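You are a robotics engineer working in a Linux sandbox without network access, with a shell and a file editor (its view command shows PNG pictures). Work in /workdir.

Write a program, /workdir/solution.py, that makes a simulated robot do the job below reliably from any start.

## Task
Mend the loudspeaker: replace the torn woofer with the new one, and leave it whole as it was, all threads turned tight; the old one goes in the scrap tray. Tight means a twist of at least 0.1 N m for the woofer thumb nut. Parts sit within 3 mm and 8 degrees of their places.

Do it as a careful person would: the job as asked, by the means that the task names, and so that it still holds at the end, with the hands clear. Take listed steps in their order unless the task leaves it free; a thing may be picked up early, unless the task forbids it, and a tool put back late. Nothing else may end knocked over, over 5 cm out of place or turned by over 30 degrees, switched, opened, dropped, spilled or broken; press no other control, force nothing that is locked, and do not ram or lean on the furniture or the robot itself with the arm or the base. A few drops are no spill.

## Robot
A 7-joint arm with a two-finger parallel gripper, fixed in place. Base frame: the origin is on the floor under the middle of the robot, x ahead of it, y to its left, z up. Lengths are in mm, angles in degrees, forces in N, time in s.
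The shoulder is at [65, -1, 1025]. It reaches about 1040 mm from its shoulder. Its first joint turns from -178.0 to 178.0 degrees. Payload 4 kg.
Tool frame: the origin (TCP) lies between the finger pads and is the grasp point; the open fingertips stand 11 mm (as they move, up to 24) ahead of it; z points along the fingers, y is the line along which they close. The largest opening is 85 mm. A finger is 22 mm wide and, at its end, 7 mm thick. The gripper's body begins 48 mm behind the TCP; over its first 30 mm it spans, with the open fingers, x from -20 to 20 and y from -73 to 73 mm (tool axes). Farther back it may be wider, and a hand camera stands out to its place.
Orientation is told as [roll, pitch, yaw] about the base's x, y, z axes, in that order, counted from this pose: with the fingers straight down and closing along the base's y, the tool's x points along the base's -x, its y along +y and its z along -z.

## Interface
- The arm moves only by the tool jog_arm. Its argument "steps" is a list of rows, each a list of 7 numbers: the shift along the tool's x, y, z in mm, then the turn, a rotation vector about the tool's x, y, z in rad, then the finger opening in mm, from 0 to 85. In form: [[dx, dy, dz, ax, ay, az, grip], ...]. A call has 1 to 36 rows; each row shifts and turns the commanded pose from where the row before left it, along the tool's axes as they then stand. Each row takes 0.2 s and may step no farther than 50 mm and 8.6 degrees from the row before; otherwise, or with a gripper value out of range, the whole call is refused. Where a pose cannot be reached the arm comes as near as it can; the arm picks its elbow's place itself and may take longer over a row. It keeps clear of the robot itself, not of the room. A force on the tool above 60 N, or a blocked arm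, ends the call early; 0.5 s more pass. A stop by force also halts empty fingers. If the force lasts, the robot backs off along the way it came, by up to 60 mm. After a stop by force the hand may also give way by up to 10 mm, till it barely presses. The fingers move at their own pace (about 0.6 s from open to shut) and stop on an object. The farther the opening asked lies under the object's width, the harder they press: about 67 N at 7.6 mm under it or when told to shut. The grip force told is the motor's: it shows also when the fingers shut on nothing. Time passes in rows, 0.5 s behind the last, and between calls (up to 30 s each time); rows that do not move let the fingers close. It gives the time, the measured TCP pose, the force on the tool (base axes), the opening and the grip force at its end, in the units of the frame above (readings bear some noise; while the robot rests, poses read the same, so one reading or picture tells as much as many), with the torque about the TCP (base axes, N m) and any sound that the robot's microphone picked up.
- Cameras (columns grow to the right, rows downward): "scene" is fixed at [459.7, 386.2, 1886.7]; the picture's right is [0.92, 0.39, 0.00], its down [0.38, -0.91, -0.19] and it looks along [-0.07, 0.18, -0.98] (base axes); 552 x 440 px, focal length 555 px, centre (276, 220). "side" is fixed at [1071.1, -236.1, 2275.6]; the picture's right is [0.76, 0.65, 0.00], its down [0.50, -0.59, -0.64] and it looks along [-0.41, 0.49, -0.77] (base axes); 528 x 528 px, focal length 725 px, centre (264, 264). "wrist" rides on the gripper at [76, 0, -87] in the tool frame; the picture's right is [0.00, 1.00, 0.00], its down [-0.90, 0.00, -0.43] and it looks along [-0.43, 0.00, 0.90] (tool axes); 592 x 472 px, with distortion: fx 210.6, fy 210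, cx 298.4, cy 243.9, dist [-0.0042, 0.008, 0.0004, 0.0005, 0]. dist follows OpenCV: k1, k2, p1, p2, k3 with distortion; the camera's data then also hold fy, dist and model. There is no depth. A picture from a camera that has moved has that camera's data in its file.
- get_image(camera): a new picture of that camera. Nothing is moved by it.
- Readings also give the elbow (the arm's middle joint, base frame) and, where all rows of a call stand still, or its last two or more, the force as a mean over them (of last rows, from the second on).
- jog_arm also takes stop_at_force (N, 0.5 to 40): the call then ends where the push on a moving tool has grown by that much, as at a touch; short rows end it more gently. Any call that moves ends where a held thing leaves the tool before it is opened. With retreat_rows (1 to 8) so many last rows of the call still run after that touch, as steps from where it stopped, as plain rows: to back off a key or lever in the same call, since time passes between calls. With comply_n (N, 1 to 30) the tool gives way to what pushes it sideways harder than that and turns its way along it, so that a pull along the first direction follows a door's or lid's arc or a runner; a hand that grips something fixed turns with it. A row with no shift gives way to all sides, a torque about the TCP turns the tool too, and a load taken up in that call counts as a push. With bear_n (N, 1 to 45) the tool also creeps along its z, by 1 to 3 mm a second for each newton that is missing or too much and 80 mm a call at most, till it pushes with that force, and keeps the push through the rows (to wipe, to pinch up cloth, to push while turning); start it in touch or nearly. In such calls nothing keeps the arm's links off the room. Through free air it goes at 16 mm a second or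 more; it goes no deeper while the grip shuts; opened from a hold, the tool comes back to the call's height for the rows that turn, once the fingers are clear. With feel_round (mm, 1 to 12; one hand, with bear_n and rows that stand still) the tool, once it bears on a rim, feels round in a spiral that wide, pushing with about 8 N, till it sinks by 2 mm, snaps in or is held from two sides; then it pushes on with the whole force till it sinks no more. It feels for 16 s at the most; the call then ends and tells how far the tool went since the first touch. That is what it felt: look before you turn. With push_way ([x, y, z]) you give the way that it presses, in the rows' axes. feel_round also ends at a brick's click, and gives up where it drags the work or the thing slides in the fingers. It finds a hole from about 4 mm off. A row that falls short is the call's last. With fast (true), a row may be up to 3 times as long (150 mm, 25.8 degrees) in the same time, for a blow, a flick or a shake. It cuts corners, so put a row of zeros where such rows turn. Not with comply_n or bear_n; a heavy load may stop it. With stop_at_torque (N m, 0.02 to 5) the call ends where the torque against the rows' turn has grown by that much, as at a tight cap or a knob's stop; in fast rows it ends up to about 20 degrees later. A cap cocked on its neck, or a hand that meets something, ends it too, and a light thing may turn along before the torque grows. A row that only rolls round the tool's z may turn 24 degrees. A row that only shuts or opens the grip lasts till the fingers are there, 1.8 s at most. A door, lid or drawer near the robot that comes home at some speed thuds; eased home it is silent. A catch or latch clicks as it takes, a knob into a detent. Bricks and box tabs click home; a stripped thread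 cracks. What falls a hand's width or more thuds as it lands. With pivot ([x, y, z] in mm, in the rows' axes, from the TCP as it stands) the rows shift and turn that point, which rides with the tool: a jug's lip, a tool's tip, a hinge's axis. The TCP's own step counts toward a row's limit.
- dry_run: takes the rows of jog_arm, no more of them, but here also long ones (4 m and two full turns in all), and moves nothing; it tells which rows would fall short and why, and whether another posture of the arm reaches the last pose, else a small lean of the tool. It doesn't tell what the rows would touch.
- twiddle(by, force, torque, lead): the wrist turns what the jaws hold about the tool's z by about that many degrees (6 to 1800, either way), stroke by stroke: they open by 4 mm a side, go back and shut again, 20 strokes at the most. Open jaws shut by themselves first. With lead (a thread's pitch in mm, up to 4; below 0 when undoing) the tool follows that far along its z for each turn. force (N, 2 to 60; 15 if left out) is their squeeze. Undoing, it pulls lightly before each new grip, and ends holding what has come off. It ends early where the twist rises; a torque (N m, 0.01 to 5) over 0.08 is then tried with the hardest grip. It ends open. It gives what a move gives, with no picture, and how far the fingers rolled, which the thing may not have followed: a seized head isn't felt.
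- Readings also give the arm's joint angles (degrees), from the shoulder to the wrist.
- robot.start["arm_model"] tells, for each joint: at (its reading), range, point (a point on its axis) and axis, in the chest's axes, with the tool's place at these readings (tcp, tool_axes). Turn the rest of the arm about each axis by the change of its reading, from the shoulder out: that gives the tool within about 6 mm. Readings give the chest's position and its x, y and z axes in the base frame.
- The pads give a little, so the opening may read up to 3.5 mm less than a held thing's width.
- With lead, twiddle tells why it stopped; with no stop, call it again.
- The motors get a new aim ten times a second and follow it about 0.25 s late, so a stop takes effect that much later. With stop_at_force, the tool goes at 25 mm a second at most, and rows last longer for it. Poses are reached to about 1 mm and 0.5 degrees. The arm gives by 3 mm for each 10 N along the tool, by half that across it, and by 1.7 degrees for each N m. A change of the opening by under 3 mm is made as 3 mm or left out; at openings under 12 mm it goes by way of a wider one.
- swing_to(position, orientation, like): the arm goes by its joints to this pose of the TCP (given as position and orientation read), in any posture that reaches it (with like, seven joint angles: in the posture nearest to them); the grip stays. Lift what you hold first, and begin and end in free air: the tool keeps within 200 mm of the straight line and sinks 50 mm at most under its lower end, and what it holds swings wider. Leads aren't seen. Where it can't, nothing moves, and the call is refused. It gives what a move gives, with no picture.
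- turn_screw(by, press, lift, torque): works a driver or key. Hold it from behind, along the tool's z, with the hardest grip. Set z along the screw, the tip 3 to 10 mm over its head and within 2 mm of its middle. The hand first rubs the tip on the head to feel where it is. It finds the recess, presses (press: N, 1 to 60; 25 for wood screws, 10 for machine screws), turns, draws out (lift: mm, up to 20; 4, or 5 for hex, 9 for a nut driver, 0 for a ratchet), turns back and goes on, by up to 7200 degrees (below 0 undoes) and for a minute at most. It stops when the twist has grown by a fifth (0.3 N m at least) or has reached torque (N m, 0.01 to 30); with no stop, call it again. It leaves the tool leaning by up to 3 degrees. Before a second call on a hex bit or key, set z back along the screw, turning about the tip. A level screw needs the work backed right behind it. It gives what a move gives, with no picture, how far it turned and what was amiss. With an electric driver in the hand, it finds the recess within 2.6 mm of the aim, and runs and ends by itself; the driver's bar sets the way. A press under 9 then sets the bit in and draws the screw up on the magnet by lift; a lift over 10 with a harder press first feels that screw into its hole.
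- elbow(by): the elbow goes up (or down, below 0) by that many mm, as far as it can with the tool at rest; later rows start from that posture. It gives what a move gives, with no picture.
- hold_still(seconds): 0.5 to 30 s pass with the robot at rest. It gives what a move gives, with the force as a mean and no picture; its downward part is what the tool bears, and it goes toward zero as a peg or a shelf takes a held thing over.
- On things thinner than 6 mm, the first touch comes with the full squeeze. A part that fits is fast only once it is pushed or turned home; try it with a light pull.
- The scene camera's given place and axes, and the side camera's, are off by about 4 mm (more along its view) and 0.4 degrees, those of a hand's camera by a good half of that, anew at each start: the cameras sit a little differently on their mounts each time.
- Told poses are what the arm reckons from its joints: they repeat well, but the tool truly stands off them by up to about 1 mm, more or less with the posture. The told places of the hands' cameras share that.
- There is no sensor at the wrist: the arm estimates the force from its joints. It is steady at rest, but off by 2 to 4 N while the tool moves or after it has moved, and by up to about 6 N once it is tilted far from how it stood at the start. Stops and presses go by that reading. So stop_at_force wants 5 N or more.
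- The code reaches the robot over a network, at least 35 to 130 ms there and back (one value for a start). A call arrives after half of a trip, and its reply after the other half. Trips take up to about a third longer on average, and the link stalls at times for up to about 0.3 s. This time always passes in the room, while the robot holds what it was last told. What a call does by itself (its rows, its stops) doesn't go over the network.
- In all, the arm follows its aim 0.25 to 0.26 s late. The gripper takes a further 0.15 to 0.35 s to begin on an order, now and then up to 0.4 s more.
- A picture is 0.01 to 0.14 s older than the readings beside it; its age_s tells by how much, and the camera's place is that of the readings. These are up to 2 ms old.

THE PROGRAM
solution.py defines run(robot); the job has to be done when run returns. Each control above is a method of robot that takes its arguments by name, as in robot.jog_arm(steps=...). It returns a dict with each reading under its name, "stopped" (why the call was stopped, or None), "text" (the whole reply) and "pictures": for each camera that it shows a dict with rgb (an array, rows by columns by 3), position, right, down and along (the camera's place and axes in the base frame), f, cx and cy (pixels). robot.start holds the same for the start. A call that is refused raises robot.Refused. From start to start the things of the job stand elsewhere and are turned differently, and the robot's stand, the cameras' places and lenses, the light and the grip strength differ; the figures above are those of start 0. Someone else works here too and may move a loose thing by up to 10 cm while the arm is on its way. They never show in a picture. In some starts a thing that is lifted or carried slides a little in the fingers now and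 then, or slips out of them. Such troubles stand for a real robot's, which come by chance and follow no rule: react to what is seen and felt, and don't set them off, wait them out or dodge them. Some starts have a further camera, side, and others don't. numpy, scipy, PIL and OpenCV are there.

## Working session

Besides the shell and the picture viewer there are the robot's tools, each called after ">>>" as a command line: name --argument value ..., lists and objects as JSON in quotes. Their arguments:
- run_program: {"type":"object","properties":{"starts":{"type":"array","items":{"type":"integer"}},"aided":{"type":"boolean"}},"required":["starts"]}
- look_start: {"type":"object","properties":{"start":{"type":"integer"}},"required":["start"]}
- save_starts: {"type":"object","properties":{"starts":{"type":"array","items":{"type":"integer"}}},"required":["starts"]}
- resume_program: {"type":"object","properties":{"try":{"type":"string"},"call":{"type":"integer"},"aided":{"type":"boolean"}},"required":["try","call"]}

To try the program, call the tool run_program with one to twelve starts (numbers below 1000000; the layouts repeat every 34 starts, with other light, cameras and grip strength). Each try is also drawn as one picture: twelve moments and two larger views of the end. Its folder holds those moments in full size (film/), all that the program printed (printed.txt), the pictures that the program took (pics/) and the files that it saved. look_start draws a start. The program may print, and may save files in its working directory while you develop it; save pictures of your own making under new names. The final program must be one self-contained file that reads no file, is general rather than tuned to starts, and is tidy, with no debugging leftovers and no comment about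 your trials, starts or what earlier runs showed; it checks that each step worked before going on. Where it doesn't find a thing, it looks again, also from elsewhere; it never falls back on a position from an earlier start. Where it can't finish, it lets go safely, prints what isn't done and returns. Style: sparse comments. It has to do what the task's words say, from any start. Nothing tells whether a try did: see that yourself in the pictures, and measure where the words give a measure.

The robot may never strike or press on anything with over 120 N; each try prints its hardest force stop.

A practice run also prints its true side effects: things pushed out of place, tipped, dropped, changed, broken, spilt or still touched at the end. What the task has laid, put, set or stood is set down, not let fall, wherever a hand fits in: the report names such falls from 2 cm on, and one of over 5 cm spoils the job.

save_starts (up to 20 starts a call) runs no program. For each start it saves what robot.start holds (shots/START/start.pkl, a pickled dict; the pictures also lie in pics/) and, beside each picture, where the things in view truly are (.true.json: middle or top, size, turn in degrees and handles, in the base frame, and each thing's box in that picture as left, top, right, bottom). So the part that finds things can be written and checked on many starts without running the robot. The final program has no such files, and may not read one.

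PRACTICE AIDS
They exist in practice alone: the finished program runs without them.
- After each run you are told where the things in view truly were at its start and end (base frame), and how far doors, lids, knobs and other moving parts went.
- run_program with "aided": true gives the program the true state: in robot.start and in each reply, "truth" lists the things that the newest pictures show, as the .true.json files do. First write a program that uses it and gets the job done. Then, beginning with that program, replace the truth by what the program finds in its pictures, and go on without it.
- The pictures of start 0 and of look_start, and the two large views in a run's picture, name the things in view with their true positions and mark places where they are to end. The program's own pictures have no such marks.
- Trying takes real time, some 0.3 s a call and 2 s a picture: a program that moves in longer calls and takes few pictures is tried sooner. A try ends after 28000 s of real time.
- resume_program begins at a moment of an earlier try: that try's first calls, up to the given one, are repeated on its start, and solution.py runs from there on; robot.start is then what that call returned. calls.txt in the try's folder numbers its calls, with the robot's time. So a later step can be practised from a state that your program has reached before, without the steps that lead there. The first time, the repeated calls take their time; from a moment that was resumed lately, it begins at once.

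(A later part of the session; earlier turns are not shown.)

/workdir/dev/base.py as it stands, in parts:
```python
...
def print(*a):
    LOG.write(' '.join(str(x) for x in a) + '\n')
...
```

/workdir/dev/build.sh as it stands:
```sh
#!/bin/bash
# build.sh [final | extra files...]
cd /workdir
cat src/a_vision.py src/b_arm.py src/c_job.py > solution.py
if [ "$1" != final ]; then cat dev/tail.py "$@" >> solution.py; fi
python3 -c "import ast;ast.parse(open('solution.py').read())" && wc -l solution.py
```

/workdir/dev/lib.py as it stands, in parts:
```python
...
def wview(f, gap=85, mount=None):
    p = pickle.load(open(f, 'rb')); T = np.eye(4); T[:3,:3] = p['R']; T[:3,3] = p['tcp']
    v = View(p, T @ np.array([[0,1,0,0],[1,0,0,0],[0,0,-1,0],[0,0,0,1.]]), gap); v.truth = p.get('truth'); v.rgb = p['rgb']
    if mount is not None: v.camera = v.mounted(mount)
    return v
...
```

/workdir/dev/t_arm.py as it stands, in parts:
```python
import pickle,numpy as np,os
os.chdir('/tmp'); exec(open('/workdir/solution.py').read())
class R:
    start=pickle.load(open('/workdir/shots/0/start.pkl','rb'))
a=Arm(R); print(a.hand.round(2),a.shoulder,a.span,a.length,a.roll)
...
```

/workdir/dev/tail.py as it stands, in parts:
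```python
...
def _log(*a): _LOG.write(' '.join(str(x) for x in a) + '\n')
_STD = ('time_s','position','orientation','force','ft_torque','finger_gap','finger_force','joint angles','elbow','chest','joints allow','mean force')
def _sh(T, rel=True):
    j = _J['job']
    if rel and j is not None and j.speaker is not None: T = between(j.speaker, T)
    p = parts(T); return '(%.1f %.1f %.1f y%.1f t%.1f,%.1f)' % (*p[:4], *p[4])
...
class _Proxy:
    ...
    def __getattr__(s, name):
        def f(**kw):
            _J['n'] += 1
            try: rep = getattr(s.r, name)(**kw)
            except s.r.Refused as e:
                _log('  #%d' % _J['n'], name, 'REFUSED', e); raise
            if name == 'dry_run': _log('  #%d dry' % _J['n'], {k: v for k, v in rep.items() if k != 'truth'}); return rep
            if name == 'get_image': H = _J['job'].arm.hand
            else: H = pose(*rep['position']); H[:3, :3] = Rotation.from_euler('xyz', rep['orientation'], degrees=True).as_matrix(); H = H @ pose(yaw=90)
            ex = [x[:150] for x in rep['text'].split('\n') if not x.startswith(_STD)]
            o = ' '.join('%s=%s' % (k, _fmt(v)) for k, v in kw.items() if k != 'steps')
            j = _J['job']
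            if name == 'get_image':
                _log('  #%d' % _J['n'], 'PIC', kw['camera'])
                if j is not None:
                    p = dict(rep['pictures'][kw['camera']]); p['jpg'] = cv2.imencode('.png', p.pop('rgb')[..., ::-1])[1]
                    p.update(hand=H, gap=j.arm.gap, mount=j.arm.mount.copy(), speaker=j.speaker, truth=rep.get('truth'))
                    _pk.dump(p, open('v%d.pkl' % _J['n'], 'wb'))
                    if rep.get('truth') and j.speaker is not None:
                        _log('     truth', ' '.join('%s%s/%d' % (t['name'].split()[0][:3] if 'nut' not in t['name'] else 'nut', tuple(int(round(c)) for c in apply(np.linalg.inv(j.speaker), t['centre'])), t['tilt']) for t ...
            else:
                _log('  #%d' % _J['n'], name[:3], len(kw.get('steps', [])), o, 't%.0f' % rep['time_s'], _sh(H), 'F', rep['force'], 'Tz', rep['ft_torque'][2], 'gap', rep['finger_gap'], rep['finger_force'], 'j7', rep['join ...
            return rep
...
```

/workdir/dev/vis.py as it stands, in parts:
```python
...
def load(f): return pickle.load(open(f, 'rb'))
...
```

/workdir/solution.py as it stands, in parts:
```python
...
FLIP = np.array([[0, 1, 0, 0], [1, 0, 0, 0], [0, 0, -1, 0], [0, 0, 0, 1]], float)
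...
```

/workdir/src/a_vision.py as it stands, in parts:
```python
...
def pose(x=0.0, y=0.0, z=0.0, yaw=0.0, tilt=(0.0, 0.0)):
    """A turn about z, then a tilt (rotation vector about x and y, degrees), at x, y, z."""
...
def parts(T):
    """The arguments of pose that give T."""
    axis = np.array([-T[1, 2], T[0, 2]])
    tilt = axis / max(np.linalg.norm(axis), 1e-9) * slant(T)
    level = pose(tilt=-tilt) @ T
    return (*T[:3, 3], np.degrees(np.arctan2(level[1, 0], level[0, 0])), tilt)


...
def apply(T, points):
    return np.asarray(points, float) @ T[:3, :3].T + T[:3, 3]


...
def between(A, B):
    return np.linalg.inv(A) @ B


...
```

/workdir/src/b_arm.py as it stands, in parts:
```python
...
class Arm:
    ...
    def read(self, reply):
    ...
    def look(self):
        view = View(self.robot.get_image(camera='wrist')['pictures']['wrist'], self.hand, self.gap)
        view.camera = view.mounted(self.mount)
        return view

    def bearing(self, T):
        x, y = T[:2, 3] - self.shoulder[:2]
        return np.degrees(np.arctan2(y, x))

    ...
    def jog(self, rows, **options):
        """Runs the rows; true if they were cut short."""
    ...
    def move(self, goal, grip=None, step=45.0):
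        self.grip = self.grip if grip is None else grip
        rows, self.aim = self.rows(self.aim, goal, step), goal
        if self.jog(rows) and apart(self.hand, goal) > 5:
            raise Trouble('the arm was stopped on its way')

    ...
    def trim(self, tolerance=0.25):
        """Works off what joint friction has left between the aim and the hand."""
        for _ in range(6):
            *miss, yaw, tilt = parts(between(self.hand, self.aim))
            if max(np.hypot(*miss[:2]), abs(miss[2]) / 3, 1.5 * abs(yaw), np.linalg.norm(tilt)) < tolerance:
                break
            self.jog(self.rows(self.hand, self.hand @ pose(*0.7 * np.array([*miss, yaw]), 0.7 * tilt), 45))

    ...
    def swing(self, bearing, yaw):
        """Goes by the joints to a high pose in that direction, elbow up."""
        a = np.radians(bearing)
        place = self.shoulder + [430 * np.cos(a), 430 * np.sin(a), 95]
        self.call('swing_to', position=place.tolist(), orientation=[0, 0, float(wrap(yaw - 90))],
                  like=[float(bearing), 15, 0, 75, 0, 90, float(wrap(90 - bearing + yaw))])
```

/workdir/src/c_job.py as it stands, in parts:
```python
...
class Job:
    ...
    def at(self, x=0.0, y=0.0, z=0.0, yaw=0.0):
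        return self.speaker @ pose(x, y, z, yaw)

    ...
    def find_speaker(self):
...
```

```bash
cd /workdir && cat > /tmp/t.py <<'E'
exec(open('dev/lib.py').read())
import os
for r in ('008_start13',):
    fs=sorted(glob.glob(f'runs/{r}/*.pkl'),key=os.path.getmtime)
    for f in fs:
        v=wview(f); B=between(v.hand,v.told); print(f.split('/')[-1][:-4],(B[:3,3]-[0,76,87.1]).round(1),v.hand[:3,3],end=' | ')
E
python3 /tmp/t.py; echo; head -16 runs/008_start13/log.txt | cut -c1-110 | grep -v truth
```

```text
p0 [0.  0.4 0. ] [ 208.3  403.6 1120.2] | g0 [-0.4 -0.1 -0.7] [275.2 554.9 984. ] | h0 [-0.2  0.4 -0. ] [275.3 584.2 902.3] | h1 [0.1 1.  1.3] [274.1 583.7 948. ] | h3 [0.1 0.3 0.2] [-175.5  530.3  950.6] | h4 [ 0.1  0.4 -0.1] [-176.1  529.2  812.2] | q0 [0.1 0.1 0.2] [-174.1  529.9  870. ] | s0 [0.7 0.2 0.3] [276.5 567.8 947. ] | f0 [-0.3 -0.8 -0.1] [328.2 536.3 891.1] | f3 [ 0.2 -1.2  0.1] [328.8 535.3 890.9] | f6 [-0.4 -0.8 -0.2] [327.7 535.5 890.9] | n0 [ 0.6 -0.8 -0.1] [328.3 535.2 893.8] | n1 [ 0.2 -0.8 -0.2] [327.9 536.3 904.3] | n2 [-0.7  0.6  0.1] [400.  523.7 903.2] | n3 [-0.2  0.6 -0.1] [400.4 523.6 925.6] | n4 [-0.   0.8 -0.1] [399.7 523.  909.4] | n50 [-0.2  0.6 -0.2] [328.5 535.7 910.2] | n60 [0.2 0.5 0.6] [328.  536.1 904.2] | n51 [-0.1  0.4  0.1] [326.9 535.  911.1] | n61 [ 0.1  0.5 -0.1] [327.9 533.7 897.5] | n52 [ 0.2  0.2 -0.1] [327.3 533.3 910.1] | n62 [-0.1  0.5  0.1] [327.9 533.2 898. ] | n53 [-0.2  0.5 -0. ] [325.9 532.8 910.4] | n63 [-0.1  0.4 -0.2] [325.9 533.4 904.8] | n54 [-0.3  0.2 -0.2] [326.8 533.5 910.2] | n64 [-0.4  0.4 -0.3] [328.  533.1 898.1] | n7 [ 0.   0.5 -0. ] [327.1 532.5 898. ] | t0 [ 0.2 -0.8  0.1] [326.  533.1 899. ] | t1 [ 0.3 -1.2 -0.1] [326.1 533.1 898.2] | t2 [ 0.2 -1.  -0.2] [325.9 532.9 898.4] | t3 [-0.8  0.3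 -0.2] [327.8 533.9 899. ] | u [-0.2 -0.5  0. ] [327.3 534.  888.5] | q1 [ 0.1  0.3 -0.1] [-175.3  529.4  849.5] | h5 [-0.1  0.3 -0.3] [-176.3  528.5  950.2] | h60 [-0.   0.6 -0.3] [276.5 581.1 921.9] | h70 [-0.2  0.6 -0.1] [276.5 581.2 909.5] | h61 [-0.   0.7 -0.4] [273.7 586.1 922. ] | h71 [-0.   0.5  0.1] [273.7 587.3 909.4] | h62 [-0.   0.3  0. ] [275.4 583.4 922. ] | h72 [-0.2  0.6 -0.2] [275.5 584.1 906. ] | h63 [-0.1  0.3 -0.2] [274.6 584.3 922.1] | h73 [-0.1  0.2 -0.1] [275.3 584.5 905.9] | h8 [-0.2  0.4  0.1] [275.7 585.1 905.6] | end [-0.1  0.3  0.3] [275.2 584.9 949.3] | 
 t 0.0 p [272.9, 258.8, 1159.5] [0.0, 0.0, 0.0] F [-0.1, -0.1, -0.2] T [0.03, 0.0, -0.02] gap 85.1 0.1 j7 129.
swing_to t 6.3 p [208.3, 403.6, 1120.2] [0.2, 0.2, -89.9] F [-0.4, -2.0, -0.9] T [0.4, 0.09, 0.04] gap 85.1 0.
go t 8.0 p [275.2, 554.9, 984.0] [-0.2, -0.1, -89.9] F [-0.6, -1.1, 1.0] T [0.14, -0.02, 0.05] gap 85.1 0.6 j7
go t 9.7 p [275.0, 584.4, 929.0] [-0.3, -0.2, -90.3] F [-2.0, -0.7, -0.9] T [0.17, -0.15, -0.15] gap 24.3 0.1 
go t 10.5 p [274.0, 584.5, 903.8] [-0.3, -0.2, -90.3] F [-1.1, -0.9, -0.5] T [0.24, -0.12, 0.02] gap 24.3 0.0 
fingers t 11.9 p [275.3, 584.2, 902.3] [-0.2, -0.2, -90.3] F [0.3, -2.0, -0.5] T [0.63, -0.21, 0.16] gap 8.0 4
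go t 13.8 p [273.3, 584.4, 914.6] [-0.1, 0.0, -90.2] F [-1.3, -0.8, -0.1] T [0.22, -0.12, -0.14] gap 8.0 41.6 
go t 14.6 p [274.1, 583.7, 948.0] [-0.2, -0.3, -90.2] F [-0.7, -0.8, -0.4] T [0.07, 0.12, 0.12] gap 7.7 42.6 j
go t 17.6 p [-175.5, 530.3, 950.6] [0.0, -0.2, -90.3] F [-1.2, 0.3, -0.5] T [-0.14, -0.11, -0.12] gap 7.7 41.7
go t 19.1 p [-176.1, 529.2, 812.2] [-0.2, -0.1, -90.2] F [-0.9, -1.4, 0.1] T [0.35, 0.03, 0.24] gap 7.7 41.8 j
go t 20.9 p [-176.6, 529.7, 800.0] [0.1, -0.1, -90.4] F [-0.7, 0.0, 1.5] T [-0.16, -0.21, 0.18] gap 8.0 41.5 j
fingers t 22.1 p [-176.5, 529.8, 800.0] [-0.3, -0.4, -90.3] F [-1.0, -0.3, 0.3] T [-0.05, 0.07, 0.19] gap 23.7
go t 23.1 p [-174.1, 529.9, 870.0] [-0.6, 0.0, -89.8] F [-1.9, -2.0, -0.4] T [0.2, -0.14, 0.0] gap 23.7 0.2 j7
```

```bash
cd /workdir && cat > dev/x1.py <<'E'
def run(robot):
    r = _Proxy(robot); job = Job(r); arm = job.arm
    job.find_speaker()
    def pic(tag):
        v = arm.look(); B = between(arm.hand, v.told)
        _log('X', tag, 'miss', _sh(between(arm.aim, arm.hand), False), 'cam', np.round(B[:3, 3], 2), 'base', np.round(v.told[:3, 3] - apply(arm.hand, [0, 76, 87]), 2))
    def still(t): arm.read(r.hold_still(seconds=t))
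    for yaw in (-150, -75, 0, 75, 150):
        arm.move(job.at(0, 0, 95, yaw)); pic('yaw%d' % yaw); still(0.5); pic('  +0.5'); still(2); pic('  +2.5')
    arm.move(job.at(0, 0, 95, 0))
    for d in ((30, 0, 0), (-30, 0, 0), (0, 30, 0), (0, -30, 0), (0, 0, 20), (0, 0, -20)):
        arm.move(arm.aim @ pose(*d)); pic('move %s' % (d,)); still(0.5); pic('  +0.5'); arm.trim(); pic('  trim')
    r.dry_run(steps=[[0, 0, -10, 0, 0, 0, 85]])
    r.dry_run(steps=[[0, 0, -10, 0, 0, 0, 85], [500, 0, 0, 0, 0, 0, 85]])
    r.dry_run(steps=[[0, 0, -10, 0, 1.5, 0, 85]])
    r.dry_run(steps=[[0, 0, -10, 0, -1.5, 0, 85]])
E
dev/build.sh dev/x1.py
```

```text
816 solution.py
```

>>> run_program --starts '[13,16]' --aided true

```text
start 13: the program crashed; ended at 11 s after 3 calls; force stops 0; side effects: none; picture: runs/010_start13/film.png
truly, at the start (base frame, mm): new woofer middle [73.0, 662.0, 790.0], turned -74.0 degrees; woofer thumb nut middle [223.0, 533.0, 872.0], turned 0.0 degrees; woofer thumb nut middle [223.0, 637.0, 872.0], turned 0.0 degrees; woofer thumb nut middle [327.0, 533.0, 872.0], turned 0.0 degrees; woofer thumb nut middle [327.0, 637.0, 872.0], turned 0.0 degrees; speaker guard middle [275.0, 585.0, 878.0], turned 0.0 degrees; torn woofer middle [275.0, 585.0, 840.0], turned 0.0 degrees; scrap tray top [580.0, 600.0, 763.0], turned 0.0 degrees
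truly, at the end (base frame, mm): new woofer middle [73.0, 662.0, 790.0], turned -74.0 degrees; woofer thumb nut middle [223.0, 533.0, 872.0], turned 0.0 degrees; woofer thumb nut middle [223.0, 637.0, 872.0], turned 0.0 degrees; woofer thumb nut middle [327.0, 533.0, 872.0], turned 0.0 degrees; woofer thumb nut middle [327.0, 637.0, 872.0], turned 0.0 degrees; speaker guard middle [275.0, 585.0, 878.0], turned 0.0 degrees; torn woofer middle [275.0, 585.0, 840.0], turned 0.0 degrees; scrap tray top [580.0, 600.0, 763.0], turned 0.0 degrees; loudspeaker middle [315.0, 585.0, 816.0], turned 0.0 degrees; repair board middle [290.0, 565.0, 754.0], turned 0.0 degrees; pencil middle [75.0, 790.0, 753.0], turned 0.0 degrees; scrap tray middle [580.0, 600.0, 771.0], turned 0.0 degrees; pencil middle [51.0, 790.0, 753.0], turned 0.0 degrees; heavy stapler lever middle [215.0, 987.0, 954.0], turned to -0.0 degrees (shut 0.0, open 32.0); pencil middle [27.0, 790.0, 753.0], turned 0.0 degrees
truly, parts that move: heavy stapler lever turns from 0 (shut) to 32 (open) degrees: -0 at the start, -0 to -0 on the way, -0 at the end
Traceback (most recent call last):
  File "solution.py", line 803, in run
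    job.find_speaker()
    ~~~~~~~~~~~~~~~~^^
  File "solution.py", line 778, in g
    try: r = f(*a, **k)
             ~^^^^^^^^^
  File "solution.py", line 472, in find_speaker
    view = self.view_from(0, 0, 190)
  File "solution.py", line 454, in view_from
    return self.arm.look()
           ~~~~~~~~~~~~~^^
  File "solution.py", line 326, in look
    view = View(self.robot.get_image(camera='wrist')['pictures']['wrist'], self.hand, self.gap)
                ~~~~~~~~~~~~~~~~~~~~^^^^^^^^^^^^^^^^
  File "solution.py", line 766, in f
    _log('     truth', ' '.join('%s%s/%d' % (t['name'].split()[0][:3] if 'nut' not in t['name'] else 'nut', tuple(int(round(c)) for c in apply(np.linalg.inv(j.speaker), t['centre'])), t['tilt']) for t in rep['truth'] if 'centre' in t and 'board' not in t['name']).replace(', ', ','))
                       ~~~~~~~~^^^^^^^^^^^^^^^^^^^^^^^^^^^^^^^^^^^^^^^^^^^^^^^^^^^^^^^^^^^^^^^^^^^^^^^^^^^^^^^^^^^^^^^^^^^^^^^^^^^^^^^^^^^^^^^^^^^^^^^^^^^^^^^^^^^^^^^^^^^^^^^^^^^^^^^^^^^^^^^^^^^^^^^^^^^^^^^^^^^^^^^^^^^^^^^^^^^^^^^^^^^^^^^^^^^^^^^^^^^^^^^^^^^^^^^^
  File "solution.py", line 766, in <genexpr>
    _log('     truth', ' '.join('%s%s/%d' % (t['name'].split()[0][:3] if 'nut' not in t['name'] else 'nut', tuple(int(round(c)) for c in apply(np.linalg.inv(j.speaker), t['centre'])), t['tilt']) for t in rep['truth'] if 'centre' in t and 'board' not in t['name']).replace(', ', ','))
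                                                                                                                                                                                        ~^^^^^^^^
KeyError: 'tilt'

start 16: the program crashed; ended at 11 s after 3 calls; force stops 0; side effects: none; picture: runs/010_start16/film.png
truly, at the start (base frame, mm): new woofer middle [256.0, 355.0, 790.0], turned 117.0 degrees; woofer thumb nut middle [358.0, 255.0, 872.0], turned -45.0 degrees; woofer thumb nut middle [431.0, 328.0, 872.0], turned -45.0 degrees; woofer thumb nut middle [431.0, 181.0, 872.0], turned -45.0 degrees; woofer thumb nut middle [505.0, 255.0, 872.0], turned -45.0 degrees; speaker guard middle [431.0, 255.0, 878.0], turned -45.0 degrees; torn woofer middle [431.0, 255.0, 840.0], turned -45.0 degrees; scrap tray top [658.0, 50.0, 763.0], turned -45.0 degrees
truly, at the end (base frame, mm): new woofer middle [256.0, 355.0, 790.0], turned 117.0 degrees; woofer thumb nut middle [358.0, 255.0, 872.0], turned -45.0 degrees; woofer thumb nut middle [431.0, 328.0, 872.0], turned -45.0 degrees; woofer thumb nut middle [431.0, 181.0, 872.0], turned -45.0 degrees; woofer thumb nut middle [505.0, 255.0, 872.0], turned -45.0 degrees; speaker guard middle [431.0, 255.0, 878.0], turned -45.0 degrees; torn woofer middle [431.0, 255.0, 840.0], turned -45.0 degrees; scrap tray top [658.0, 50.0, 763.0], turned -45.0 degrees; loudspeaker middle [460.0, 226.0, 816.0], turned -45.0 degrees; repair board middle [428.0, 230.0, 754.0], turned -45.0 degrees; pencil middle [435.0, 541.0, 753.0], turned -45.0 degrees; scrap tray middle [658.0, 50.0, 771.0], turned -45.0 degrees; pencil middle [418.0, 558.0, 753.0], turned -45.0 degrees; heavy stapler lever middle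 [673.0, 581.0, 954.0], turned to -0.0 degrees (shut 0.0, open 32.0); pencil middle [401.0, 575.0, 753.0], turned -45.0 degrees
truly, parts that move: heavy stapler lever turns from 0 (shut) to 32 (open) degrees: -0 at the start, -0 to -0 on the way, -0 at the end
Traceback (most recent call last):
  File "solution.py", line 803, in run
    job.find_speaker()
    ~~~~~~~~~~~~~~~~^^
  File "solution.py", line 778, in g
    try: r = f(*a, **k)
             ~^^^^^^^^^
  File "solution.py", line 472, in find_speaker
    view = self.view_from(0, 0, 190)
  File "solution.py", line 454, in view_from
    return self.arm.look()
           ~~~~~~~~~~~~~^^
  File "solution.py", line 326, in look
    view = View(self.robot.get_image(camera='wrist')['pictures']['wrist'], self.hand, self.gap)
                ~~~~~~~~~~~~~~~~~~~~^^^^^^^^^^^^^^^^
  File "solution.py", line 766, in f
    _log('     truth', ' '.join('%s%s/%d' % (t['name'].split()[0][:3] if 'nut' not in t['name'] else 'nut', tuple(int(round(c)) for c in apply(np.linalg.inv(j.speaker), t['centre'])), t['tilt']) for t in rep['truth'] if 'centre' in t and 'board' not in t['name']).replace(', ', ','))
                       ~~~~~~~~^^^^^^^^^^^^^^^^^^^^^^^^^^^^^^^^^^^^^^^^^^^^^^^^^^^^^^^^^^^^^^^^^^^^^^^^^^^^^^^^^^^^^^^^^^^^^^^^^^^^^^^^^^^^^^^^^^^^^^^^^^^^^^^^^^^^^^^^^^^^^^^^^^^^^^^^^^^^^^^^^^^^^^^^^^^^^^^^^^^^^^^^^^^^^^^^^^^^^^^^^^^^^^^^^^^^^^^^^^^^^^^^^^^^^^^^
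  File "solution.py", line 766, in <genexpr>
    _log('     truth', ' '.join('%s%s/%d' % (t['name'].split()[0][:3] if 'nut' not in t['name'] else 'nut', tuple(int(round(c)) for c in apply(np.linalg.inv(j.speaker), t['centre'])), t['tilt']) for t in rep['truth'] if 'centre' in t and 'board' not in t['name']).replace(', ', ','))
                                                                                                                                                                                        ~^^^^^^^^
KeyError: 'tilt'
```

```bash
cd /workdir && rm -rf runs/010_* && sed -i "s/t\['tilt'\]) for t in rep\['truth'\] if 'centre' in t and 'board' not in t\['name'\])/t['tilt']) for t in rep['truth'] if 'centre' in t and 'tilt' in t and 'board' not in t['name'])/" dev/tail.py && cat > dev/mock.py <<'E'
import pickle,numpy as np,os,json,sys
os.makedirs('/tmp/mock',exist_ok=True); os.chdir('/tmp/mock')
for f in os.listdir('.'): os.remove(f)
G={}; exec(open('/workdir/solution.py').read(),G); pose,FLIP,Rotation=G['pose'],G['FLIP'],G['Rotation']
S=pickle.load(open('/workdir/shots/0/start.pkl','rb')); TR=json.load(open('/workdir/shots/0/pics/000_scene.true.json'))['things']
class Refused(Exception): pass
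class R:
    start=S; Refused=Refused
    def __init__(s): s.H=pose(*S['position'],90); s.gap=85; s.t=0
    def rep(s,text=''):
        s.t+=1; e=Rotation.from_matrix((s.H@pose(yaw=-90))[:3,:3]).as_euler('xyz',degrees=True); az=np.degrees(np.arctan2(s.H[1,3],s.H[0,3]-60))
        return dict(position=list(s.H[:3,3]),orientation=list(e),force=[0,0,0],ft_torque=[0,0,0],finger_gap=s.gap,finger_force=0,time_s=s.t,text=text,stopped=None,**{'joint angles':[0]*6+[round(G['wrap'](180-az+e[2]),1)]})
    def jog_arm(s,steps,**k):
        assert 1<=len(steps)<=36; json.dumps(steps); json.dumps(k); f=3 if k.get('fast') else 1
        for r in steps:
            assert np.linalg.norm(r[:3])<=50*f and np.degrees(np.linalg.norm(r[3:6]))<=8.6*f and 0<=r[6]<=85,r
            D=np.eye(4); D[:3,3]=r[:3]; D[:3,:3]=Rotation.from_rotvec(r[3:6]).as_matrix(); s.H=s.H@FLIP@D@FLIP
            w=17.2 if r[6]>0 else 8 if abs(s.H[2,3]-904)<3 or s.H[2,3]<810 else 22
            if r[6]>=w: s.gap=r[6]
            elif s.gap>23 or r[6]>0: s.gap=w
        return s.rep('heard: snap' if 'bear_n' in k else '')
    def swing_to(s,position,orientation,like): json.dumps([position,orientation,like]); s.H=pose(*position,orientation[2]+90); return s.rep()
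    def hold_still(s,seconds): return s.rep()
    def twiddle(s,**k): json.dumps(k); return s.rep('stopped: the twist at the wrist rose to the torque asked for')
    def dry_run(s,steps): json.dumps(steps); return dict(text='all rows can be reached',stopped=None)
    def get_image(s,camera): return dict(pictures={camera:S['pictures'][camera]},text='',stopped=None,truth=TR)
real=dict(fit=G.get('_fit0',G['fit']),search=G['search'])
def fit(views,model,start,*a,**k):
    r=real['fit'](views,model,start,*a,**{**k,**({'mount':k['mount'].copy()} if 'mount' in k else {})}); return r if views[0].hand is None else (start,.9)
def search(views,model,turns,places,*a,**k):
    r=real['search'](views,model,turns,places,*a,**k); return r if views[0].hand is None else [G['shifted'](turns[len(turns)//2-1],*np.mean(places,0))]
G['_fit0' if '_fit0' in G else 'fit']=fit; G['search']=search
G['run'](R())
E
dev/build.sh dev/x1.py && python3 dev/mock.py && dev/build.sh && python3 dev/mock.py; grep -c . /tmp/mock/log.txt; dev/build.sh dev/x1.py
```

```text
816 solution.py
800 solution.py
The loudspeaker is mended.
479
816 solution.py
```

>>> run_program --starts '[13,16]' --aided true

```text
start 13: the program ran to its end; ended at 108 s after 115 calls; force stops 0; side effects: none; picture: runs/011_start13/film.png
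truly, at the start (base frame, mm): new woofer middle [73.0, 662.0, 790.0], turned -74.0 degrees; woofer thumb nut middle [223.0, 533.0, 872.0], turned 0.0 degrees; woofer thumb nut middle [223.0, 637.0, 872.0], turned 0.0 degrees; woofer thumb nut middle [327.0, 533.0, 872.0], turned 0.0 degrees; woofer thumb nut middle [327.0, 637.0, 872.0], turned 0.0 degrees; speaker guard middle [275.0, 585.0, 878.0], turned 0.0 degrees; torn woofer middle [275.0, 585.0, 840.0], turned 0.0 degrees; scrap tray top [580.0, 600.0, 763.0], turned 0.0 degrees
truly, at the end (base frame, mm): new woofer middle [73.0, 662.0, 790.0], turned -74.0 degrees; woofer thumb nut middle [223.0, 533.0, 872.0], turned 0.0 degrees; woofer thumb nut middle [223.0, 637.0, 872.0], turned 0.0 degrees; woofer thumb nut middle [327.0, 533.0, 872.0], turned 0.0 degrees; woofer thumb nut middle [327.0, 637.0, 872.0], turned 0.0 degrees; speaker guard middle [275.0, 585.0, 878.0], turned 0.0 degrees; torn woofer middle [275.0, 585.0, 840.0], turned 0.0 degrees; scrap tray top [580.0, 600.0, 763.0], turned 0.0 degrees; loudspeaker middle [315.0, 585.0, 816.0], turned 0.0 degrees; repair board middle [290.0, 565.0, 754.0], turned 0.0 degrees; pencil middle [75.0, 790.0, 753.0], turned 0.0 degrees; scrap tray middle [580.0, 600.0, 771.0], turned 0.0 degrees; pencil middle [51.0, 790.0, 753.0], turned 0.0 degrees; pencil middle [27.0, 790.0, 753.0], turned 0.0 degrees; pencil middle [3.0, 790.0, 753.0], turned 0.0 degrees; heavy stapler lever middle [215.0, 987.0, 954.0], turned to -0.0 degrees (shut 0.0, open 32.0)
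truly, parts that move: heavy stapler lever turns from 0 (shut) to 32 (open) degrees: -0 at the start, -0 to -0 on the way, -0 at the end

start 16: the program crashed; ended at 23 s after 12 calls; force stops 0; side effects: none; picture: runs/011_start16/film.png
truly, at the start (base frame, mm): new woofer middle [256.0, 355.0, 790.0], turned 117.0 degrees; woofer thumb nut middle [358.0, 255.0, 872.0], turned -45.0 degrees; woofer thumb nut middle [431.0, 328.0, 872.0], turned -45.0 degrees; woofer thumb nut middle [431.0, 181.0, 872.0], turned -45.0 degrees; woofer thumb nut middle [505.0, 255.0, 872.0], turned -45.0 degrees; speaker guard middle [431.0, 255.0, 878.0], turned -45.0 degrees; torn woofer middle [431.0, 255.0, 840.0], turned -45.0 degrees; scrap tray top [658.0, 50.0, 763.0], turned -45.0 degrees
truly, at the end (base frame, mm): new woofer middle [256.0, 355.0, 790.0], turned 117.0 degrees; woofer thumb nut middle [358.0, 255.0, 872.0], turned -45.0 degrees; woofer thumb nut middle [431.0, 328.0, 872.0], turned -45.0 degrees; woofer thumb nut middle [431.0, 181.0, 872.0], turned -45.0 degrees; woofer thumb nut middle [505.0, 255.0, 872.0], turned -45.0 degrees; speaker guard middle [431.0, 255.0, 878.0], turned -45.0 degrees; torn woofer middle [431.0, 255.0, 840.0], turned -45.0 degrees; scrap tray top [658.0, 50.0, 763.0], turned -45.0 degrees; loudspeaker middle [460.0, 226.0, 816.0], turned -45.0 degrees; repair board middle [428.0, 230.0, 754.0], turned -45.0 degrees
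truly, parts that move: heavy stapler lever turns from 0 (shut) to 32 (open) degrees: -0 at the start, -0 to -0 on the way, -0 at the end
Traceback (most recent call last):
  File "solution.py", line 803, in run
    job.find_speaker()
    ~~~~~~~~~~~~~~~~^^
  File "solution.py", line 778, in g
    try: r = f(*a, **k)
             ~^^^^^^^^^
  File "solution.py", line 479, in find_speaker
    arm.swing(np.clip(bearing, -150, 150), bearing - 90)
    ~~~~~~~~~^^^^^^^^^^^^^^^^^^^^^^^^^^^^^^^^^^^^^^^^^^^
  File "solution.py", line 411, in swing
    self.call('swing_to', position=place.tolist(), orientation=[0, 0, float(wrap(yaw - 90))],
    ~~~~~~~~~^^^^^^^^^^^^^^^^^^^^^^^^^^^^^^^^^^^^^^^^^^^^^^^^^^^^^^^^^^^^^^^^^^^^^^^^^^^^^^^^
  File "solution.py", line 321, in call
    reply = self.read(getattr(self.robot, name)(**arguments))
                      ~~~~~~~~~~~~~~~~~~~~~~~~~^^^^^^^^^^^^^
  File "solution.py", line 750, in f
    try: rep = getattr(s.r, name)(**kw)
               ~~~~~~~~~~~~~~~~~~^^^^^^
Refused: it found no way there; nothing moved
```

```bash
cd /workdir && grep -E "^X" runs/011_start13/log.txt | cut -c1-140; grep -E "dry|fit" runs/011_start13/log.txt | tail -6 | cut -c1-600;  grep -E "^X" runs/011_start16/log.txt | cut -c1-140 | head -15
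```

```text
X yaw-150 miss (1.5 -1.2 -1.0 y0.1 t0.1,-0.4) cam [-0.7  75.31 87.08] base [0.26 0.95 0.07]
X   +0.5 miss (1.5 -1.2 -0.8 y0.3 t0.1,-0.4) cam [-0.35 75.26 86.97] base [-0.06  0.82 -0.03]
X   +2.5 miss (1.5 -1.2 -1.0 y0.3 t0.1,-0.4) cam [-0.35 75.26 87.07] base [-0.06  0.82  0.07]
X yaw-75 miss (-0.6 -1.4 -1.0 y0.2 t-0.2,-0.1) cam [-0.66 75.49 86.37] base [-0.66  0.5  -0.63]
X   +0.5 miss (-0.6 -1.8 -1.3 y0.1 t-0.3,-0.1) cam [-0.62 75.6  86.9 ] base [-0.54  0.49 -0.1 ]
X   +2.5 miss (-0.6 -1.8 -1.3 y0.1 t-0.3,-0.1) cam [-0.62 75.6  86.9 ] base [-0.54  0.49 -0.1 ]
X yaw0 miss (-1.9 0.2 -1.2 y0.2 t-0.1,0.4) cam [-0.2  76.35 86.63] base [-0.21  0.35 -0.37]
X   +0.5 miss (-2.0 0.2 -1.1 y0.1 t-0.1,0.4) cam [-4.000e-02  7.635e+01  8.704e+01] base [-0.04  0.35  0.03]
X   +2.5 miss (-2.0 0.1 -1.2 y0.1 t-0.1,0.4) cam [-4.000e-02  7.645e+01  8.704e+01] base [-0.04  0.45  0.03]
X yaw75 miss (-0.4 1.8 -1.0 y-0.0 t0.4,-0.0) cam [ 0.65 76.02 87.07] base [0.15 0.63 0.07]
X   +0.5 miss (-0.3 2.0 -0.8 y-0.0 t0.4,-0.0) cam [ 0.68 75.92 87.07] base [0.25 0.63 0.07]
X   +2.5 miss (-0.3 2.0 -0.9 y-0.0 t0.4,-0.0) cam [ 0.68 75.92 87.07] base [0.25 0.63 0.07]
X yaw150 miss (1.3 0.4 -1.5 y0.2 t0.2,-0.3) cam [ 0.35 75.3  87.24] base [0.05 0.78 0.24]
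X   +0.5 miss (1.3 0.5 -0.9 y-0.0 t0.1,-0.3) cam [ 0.44 75.12 87.17] base [0.06 0.98 0.17]
X   +2.5 miss (1.4 0.5 -1.0 y-0.0 t0.2,-0.3) cam [ 0.36 75.22 87.14] base [0.08 0.85 0.14]
X move (30, 0, 0) miss (-2.9 0.2 -1.7 y0.1 t-0.0,0.3) cam [ 1.41 75.8  87.11] base [ 1.41 -0.2   0.1 ]
X   +0.5 miss (-1.7 -0.3 -1.6 y-0.0 t0.0,0.3) cam [-0.12 76.6  87.  ] base [-0.12  0.6   0.  ]
X   trim miss (0.1 0.2 -0.9 y-0.0 t-0.1,0.3) cam [7.000e-02 7.665e+01 8.734e+01] base [0.08 0.65 0.33]
X move (-30, 0, 0) miss (-0.5 -0.1 0.4 y-0.0 t0.0,0.3) cam [8.00e-02 7.63e+01 8.66e+01] base [ 0.08  0.3  -0.4 ]
X   +0.5 miss (-0.2 -0.2 0.1 y-0.0 t-0.1,0.3) cam [-2.000e-02  7.625e+01  8.693e+01] base [-0.02  0.25 -0.07]
X   trim miss (0.7 0.1 -0.4 y0.3 t-0.2,-0.2) cam [-0.16 76.1  87.07] base [-0.16  0.1   0.07]
X move (0, 30, 0) miss (-0.2 0.5 0.4 y-0.1 t-0.3,-0.1) cam [ 0.25 76.55 86.8 ] base [ 0.25  0.55 -0.2 ]
X   +0.5 miss (0.1 0.5 -0.2 y-0.2 t-0.3,-0.1) cam [-8.000e-02  7.634e+01  8.720e+01] base [-0.08  0.35  0.2 ]
X   trim miss (-0.6 -0.1 0.2 y-0.0 t0.1,-0.1) cam [-0.11 76.45 87.07] base [-0.11  0.45  0.07]
X move (0, -30, 0) miss (0.4 -0.3 0.2 y-0.0 t0.2,-0.1) cam [-1.000e-02  7.640e+01  8.713e+01] base [-0.01  0.4   0.14]
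X   +0.5 miss (0.1 -0.3 -0.1 y-0.0 t0.1,-0.1) cam [-0.21 76.35 86.97] base [-0.21  0.35 -0.03]
X   trim miss (-0.5 0.4 0.3 y0.5 t0.1,-0.1) cam [-0.25 76.65 86.77] base [-0.25  0.65 -0.23]
X move (0, 0, 20) miss (-1.1 0.0 -0.2 y0.5 t0.1,-0.1) cam [-0.15 76.46 87.27] base [-0.15  0.45  0.27]
X   +0.5 miss (-0.8 0.3 -0.1 y0.5 t0.1,-0.1) cam [5.000e-02 7.625e+01 8.707e+01] base [0.05 0.25 0.07]
X   trim miss (-0.1 0.6 0.1 y-0.0 t0.1,-0.1) cam [-0.31 76.25 86.77] base [-0.31  0.25 -0.23]
X move (0, 0, -20) miss (-0.8 0.1 -0.3 y-0.0 t0.1,-0.1) cam [-0.21 76.45 87.37] base [-0.21  0.45  0.37]
X   +0.5 miss (-0.8 0.1 -0.2 y-0.0 t0.1,-0.1) cam [-0.11 76.35 87.27] base [-0.11  0.35  0.27]
X   trim miss (-0.4 -0.5 1.4 y0.4 t-0.0,0.1) cam [1.00e-02 7.62e+01 8.67e+01] base [ 0.01  0.2  -0.3 ]
     fit 1 views 380 (9.1 0.5 -0.0 y-0.0 t-0.0,0.0) q0.58 
     fit 3 views 288 (-1.0 2.1 -0.0 y-0.2 t0.0,0.0) q0.80 mount [-0.3   1.76  2.2   0.    0.21 -0.01]
  #112 dry {'stopped': None, 'text': 'every row is in reach', 'every row is in reach': '', 'pictures': {}}
  #113 dry {'stopped': None, 'text': 'would fall short: row 2 (row 2: joint 4 at its end (1 is at the shoulder); short by 427.0 mm and 0.0 degrees; no clear posture reaches the last pose from here)', 'would fall short': 'row 2 (row 2: joint 4 at its end (1 is at the shoulder); short by 427.0 mm and 0.0 degrees; no clear posture reaches the last pose from here)', 'pictures': {}}
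  #114 dry {'stopped': None, 'text': 'every row is in reach', 'every row is in reach': '', 'pictures': {}}
  #115 dry {'stopped': None, 'text': 'would fall short: row 1 (row 1: joint 6 at its end (1 is at the shoulder); short by 9.0 mm and 71.0 degrees; no clear posture reaches the last pose from here)', 'would fall short': 'row 1 (row 1: joint 6 at its end (1 is at the shoulder); short by 9.0 mm and 71.0 degrees; no clear posture reaches the last pose from here)', 'pictures': {}}
```

```bash
cd /workdir && grep -v truth runs/011_start16/log.txt | cut -c1-150 | tail -16; grep -A12 "X   +0.5 miss (-0.8 0.1 -0.2" runs/011_start13/log.txt | grep jog | cut -c1-90;  grep -A12 "X   +0.5 miss (-0.2 -0.2 0.1" runs/011_start13/log.txt | grep jog | cut -c1-90; grep -A12 "X   +0.5 miss (-1.7 -0.3" runs/011_start13/log.txt | grep jog | cut -c1-90
```

```text
  #6 PIC wrist
  #7 PIC scene
     fit 1 views 380 (0.3 1.9 -0.0 y0.2 t0.0,-0.0) q0.56 
     fit 1 views 380 (0.4 1.8 -0.0 y-179.9 t0.0,-0.0) q0.50 
     fit 1 views 380 (0.5 -10.2 -0.0 y0.3 t-0.0,-0.0) q0.36 
     fit 1 views 380 (38.1 5.2 -0.0 y-179.8 t0.0,-0.0) q0.42 
     fit 1 views 380 (-6.7 -3.4 0.0 y0.1 t-0.0,0.0) q0.87 
     fit 1 views 380 (-6.6 -3.4 0.0 y-179.8 t-0.0,0.0) q0.69 
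     fit 1 views 380 (31.5 -3.3 0.0 y0.2 t-0.0,0.0) q0.61 
     fit 1 views 380 (69.8 -3.1 0.0 y-179.8 t0.0,-0.0) q0.54 
  #8 swi 0 position=[410.56 249.01 1119.90] orientation=[0 0 -135.10] like=[35.39 15 0 75 0 90] t21 (-2.7 -12.4 261.0 y-0.1 t0.0,-0.0) F [0.7, -1.1, -
  #9 jog 2  t22 (1.1 -25.5 189.7 y-0.1 t-0.1,0.0) F [0.0, -0.5, 0.5] Tz 0.0 gap 85.3 0.0 j7 9.9 
  #10 PIC wrist
     fit 1 views 380 (6.8 3.5 -0.0 y-0.1 t0.0,-0.0) q0.46 
  #11 jog 2  t23 (-5.7 -28.9 261.1 y-0.0 t0.1,-0.1) F [0.2, -0.8, -3.1] Tz -0.18 gap 85.3 0.0 j7 9.9 
  #12 swing_to REFUSED it found no way there; nothing moved
  #105 jog 1  t103 (0.7 -0.2 95.3 y-0.0 t0.1,-0.1) F [-1.8, 0.7, -0.6] Tz 0.07 gap 85.1 0.
  #106 jog 1  t104 (-0.5 0.0 94.8 y-0.0 t-0.2,0.3) F [-1.7, 1.1, -0.4] Tz 0.0 gap 85.1 0.2
  #107 jog 1  t105 (-0.6 -0.1 95.3 y-0.0 t0.1,-0.1) F [-0.4, 1.1, -0.9] Tz 0.07 gap 85.1 0
  #108 jog 1  t105 (0.0 0.5 95.1 y-0.0 t0.1,-0.1) F [-0.5, 1.2, -0.6] Tz -0.02 gap 85.1 0.
  #109 jog 1  t106 (0.8 -0.2 94.0 y0.3 t-0.1,0.2) F [-1.6, 0.4, -0.5] Tz 0.04 gap 85.1 0.0
  #110 jog 1  t107 (-0.4 -0.5 96.4 y0.4 t-0.0,0.1) F [-1.8, 0.2, 0.2] Tz 0.04 gap 85.1 0.2
  #61 jog 1  t74 (-0.4 0.4 95.3 y0.4 t0.1,0.0) F [0.1, -0.6, 0.0] Tz -0.01 gap 85.1 0.1 j7
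  #62 jog 1  t75 (0.4 -0.7 94.7 y0.3 t0.1,0.0) F [-0.4, -0.7, -0.3] Tz -0.1 gap 85.1 0.0 j
  #63 jog 1  t76 (-0.2 0.3 94.6 y-0.2 t0.1,-0.0) F [-0.5, -1.1, 0.2] Tz 0.05 gap 85.1 0.1 
  #64 jog 1  t76 (-0.1 0.2 94.6 y-0.2 t0.1,-0.0) F [-0.6, -1.1, 0.3] Tz 0.05 gap 85.1 0.0 
  #65 jog 1  t77 (-0.4 -0.7 95.8 y0.3 t-0.1,-0.2) F [-1.4, -0.7, -0.3] Tz -0.16 gap 85.1 0
  #66 jog 1  t78 (0.7 0.1 94.6 y0.3 t-0.2,-0.2) F [-1.9, -0.5, 0.3] Tz 0.06 gap 85.1 0.1 j
  #68 jog 1  t79 (-0.2 30.5 95.4 y-0.1 t-0.3,-0.1) F [0.6, 0.2, 0.9] Tz 0.12 gap 85.1 0.0 
  #50 jog 1  t66 (29.3 0.5 95.1 y-0.0 t0.0,0.3) F [-1.0, 0.0, -0.6] Tz 0.1 gap 85.1 0.0 j7
  #51 jog 1  t67 (30.6 -0.4 95.0 y-0.0 t0.2,-0.1) F [-0.7, -0.2, -0.7] Tz 0.14 gap 85.1 0.
  #52 jog 1  t68 (30.2 0.3 94.7 y-0.0 t0.2,-0.1) F [-0.7, -0.4, -0.5] Tz 0.03 gap 85.1 0.1
  #53 jog 1  t69 (29.4 -0.2 94.5 y-0.0 t-0.5,0.0) F [-1.2, -0.3, 0.0] Tz 0.02 gap 85.1 0.0
  #54 jog 1  t70 (30.1 0.1 95.8 y-0.0 t0.2,-0.1) F [-1.2, 0.1, -1.2] Tz -0.03 gap 85.1 0.1
  #55 jog 1  t70 (30.1 0.2 94.1 y-0.0 t-0.1,0.3) F [-1.9, 0.7, -0.6] Tz 0.18 gap 85.1 0.0 
  #57 jog 1  t72 (-0.5 -0.1 95.4 y-0.0 t0.0,0.3) F [-0.6, -1.6, 0.1] Tz -0.01 gap 85.1 0.1
```

```bash
cd /workdir && cat > dev/x1.py <<'E'
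def run(robot):
    r = _Proxy(robot); job = Job(r); arm = job.arm
    g = [t for t in robot.start['truth'] if t['name'] == 'speaker guard'][0]
    job.speaker = pose(*g['centre'][:2], 859, g['yaw'])
    arm.swing(arm.bearing(job.speaker), g['yaw']); arm.move(job.at(0, 0, 95))
    rng = np.random.default_rng(1)
    def row(x=0, y=0, z=0): return [y, x, -z, 0, 0, 0, 85]
    Z = [row()]
    def miss():
        p = parts(between(arm.aim, arm.hand)); return [*p[:4], *p[4]]
    def kick():
        d = rng.normal(size=3); d *= 25 / np.linalg.norm(d); return [row(*d), row(), row(*-d)]
    def spiral(a, n):
        P = [np.zeros(3)] + [a * (1 - k / n) * np.array([np.cos(k * 2.1), np.sin(k * 2.1), 0.7 * (-1) ** k]) for k in range(n)] + [np.zeros(3)]
        return [row(*(b - c)) for c, b in zip(P, P[1:])]
    def small(a):
        d = rng.normal(size=3); d *= a / np.linalg.norm(d); return [row(*d), row(), row(*-d)]
    S = {'none': lambda: kick(), 'still2': lambda: kick() + Z * 2, 'still8': lambda: kick() + Z * 8,
         'small1': lambda: kick() + Z + small(1) + Z * 2, 'small.2': lambda: kick() + Z + small(.2) + Z * 2,
         'spiral': lambda: kick() + spiral(1.5, 8) + Z * 2,
         'down8x1': lambda: kick() + [row(z=8)] + [row(z=-1)] * 8 + Z * 2,
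         'down4x.3': lambda: kick() + [row(z=3)] + [row(z=-.3)] * 10 + Z * 2}
    for k, f in S.items():
        M = []
        for i in range(8):
            arm.jog(f()); M.append(miss() + list(arm.reply['force']))
        M = np.array(M); _log('X', k, 'mean', M.mean(0).round(2), 'sd', M.std(0).round(2))
        if k in ('still2',): _log('\n'.join('X    ' + str(m.round(1)) for m in M))
    for ax in range(2):
        for sgn in (1, -1):
            M = []
            for i in range(8):
                d = [0, 0, 0]; d[ax] = 0.25 * sgn; arm.aim = arm.aim @ pose(*d); arm.jog([row(*d)] + Z * 2); M.append(miss())
            _log('X steps', ax, sgn, np.array(M)[:, ax].round(1), np.array(M)[:, 1 - ax].round(1))
E
dev/build.sh dev/x1.py
```

```text
834 solution.py
```

>>> run_program --starts '[13,16]' --aided true

```text
start 13: the program ran to its end; ended at 218 s after 98 calls; force stops 0; side effects: none; picture: runs/012_start13/film.png
truly, at the start (base frame, mm): new woofer middle [73.0, 662.0, 790.0], turned -74.0 degrees; woofer thumb nut middle [223.0, 533.0, 872.0], turned 0.0 degrees; woofer thumb nut middle [223.0, 637.0, 872.0], turned 0.0 degrees; woofer thumb nut middle [327.0, 533.0, 872.0], turned 0.0 degrees; woofer thumb nut middle [327.0, 637.0, 872.0], turned 0.0 degrees; speaker guard middle [275.0, 585.0, 878.0], turned 0.0 degrees; torn woofer middle [275.0, 585.0, 840.0], turned 0.0 degrees; scrap tray top [580.0, 600.0, 763.0], turned 0.0 degrees
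truly, at the end (base frame, mm): new woofer middle [73.0, 662.0, 790.0], turned -74.0 degrees; woofer thumb nut middle [223.0, 533.0, 872.0], turned 0.0 degrees; woofer thumb nut middle [223.0, 637.0, 872.0], turned 0.0 degrees; woofer thumb nut middle [327.0, 533.0, 872.0], turned 0.0 degrees; woofer thumb nut middle [327.0, 637.0, 872.0], turned 0.0 degrees; speaker guard middle [275.0, 585.0, 878.0], turned 0.0 degrees; torn woofer middle [275.0, 585.0, 840.0], turned 0.0 degrees; scrap tray top [580.0, 600.0, 763.0], turned 0.0 degrees; loudspeaker middle [315.0, 585.0, 816.0], turned 0.0 degrees; repair board middle [290.0, 565.0, 754.0], turned 0.0 degrees; pencil middle [75.0, 790.0, 753.0], turned 0.0 degrees; scrap tray middle [580.0, 600.0, 771.0], turned 0.0 degrees; pencil middle [51.0, 790.0, 753.0], turned 0.0 degrees; pencil middle [27.0, 790.0, 753.0], turned 0.0 degrees; pencil middle [3.0, 790.0, 753.0], turned 0.0 degrees; heavy stapler lever middle [215.0, 987.0, 954.0], turned to -0.0 degrees (shut 0.0, open 32.0)
truly, parts that move: heavy stapler lever turns from 0 (shut) to 32 (open) degrees: -0 at the start, -0 to -0 on the way, -0 at the end

start 16: the program ran to its end; ended at 208 s after 98 calls; force stops 0; side effects: none; picture: runs/012_start16/film.png
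truly, at the start (base frame, mm): new woofer middle [256.0, 355.0, 790.0], turned 117.0 degrees; woofer thumb nut middle [358.0, 255.0, 872.0], turned -45.0 degrees; woofer thumb nut middle [431.0, 328.0, 872.0], turned -45.0 degrees; woofer thumb nut middle [431.0, 181.0, 872.0], turned -45.0 degrees; woofer thumb nut middle [505.0, 255.0, 872.0], turned -45.0 degrees; speaker guard middle [431.0, 255.0, 878.0], turned -45.0 degrees; torn woofer middle [431.0, 255.0, 840.0], turned -45.0 degrees; scrap tray top [658.0, 50.0, 763.0], turned -45.0 degrees
truly, at the end (base frame, mm): new woofer middle [256.0, 355.0, 790.0], turned 117.0 degrees; woofer thumb nut middle [358.0, 255.0, 872.0], turned -45.0 degrees; woofer thumb nut middle [431.0, 328.0, 872.0], turned -45.0 degrees; woofer thumb nut middle [431.0, 181.0, 872.0], turned -45.0 degrees; woofer thumb nut middle [505.0, 255.0, 872.0], turned -45.0 degrees; speaker guard middle [431.0, 255.0, 878.0], turned -45.0 degrees; torn woofer middle [431.0, 255.0, 840.0], turned -45.0 degrees; scrap tray top [658.0, 50.0, 763.0], turned -45.0 degrees; loudspeaker middle [460.0, 226.0, 816.0], turned -45.0 degrees; repair board middle [428.0, 230.0, 754.0], turned -45.0 degrees; pencil middle [435.0, 541.0, 753.0], turned -45.0 degrees; scrap tray middle [658.0, 50.0, 771.0], turned -45.0 degrees; pencil middle [418.0, 558.0, 753.0], turned -45.0 degrees; pencil middle [401.0, 575.0, 753.0], turned -45.0 degrees; pencil middle [384.0, 592.0, 753.0], turned -45.0 degrees; heavy stapler lever middle [673.0, 581.0, 954.0], turned to -0.0 degrees (shut 0.0, open 32.0)
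truly, parts that move: heavy stapler lever turns from 0 (shut) to 32 (open) degrees: -0 at the start, -0 to -0 on the way, -0 at the end
```

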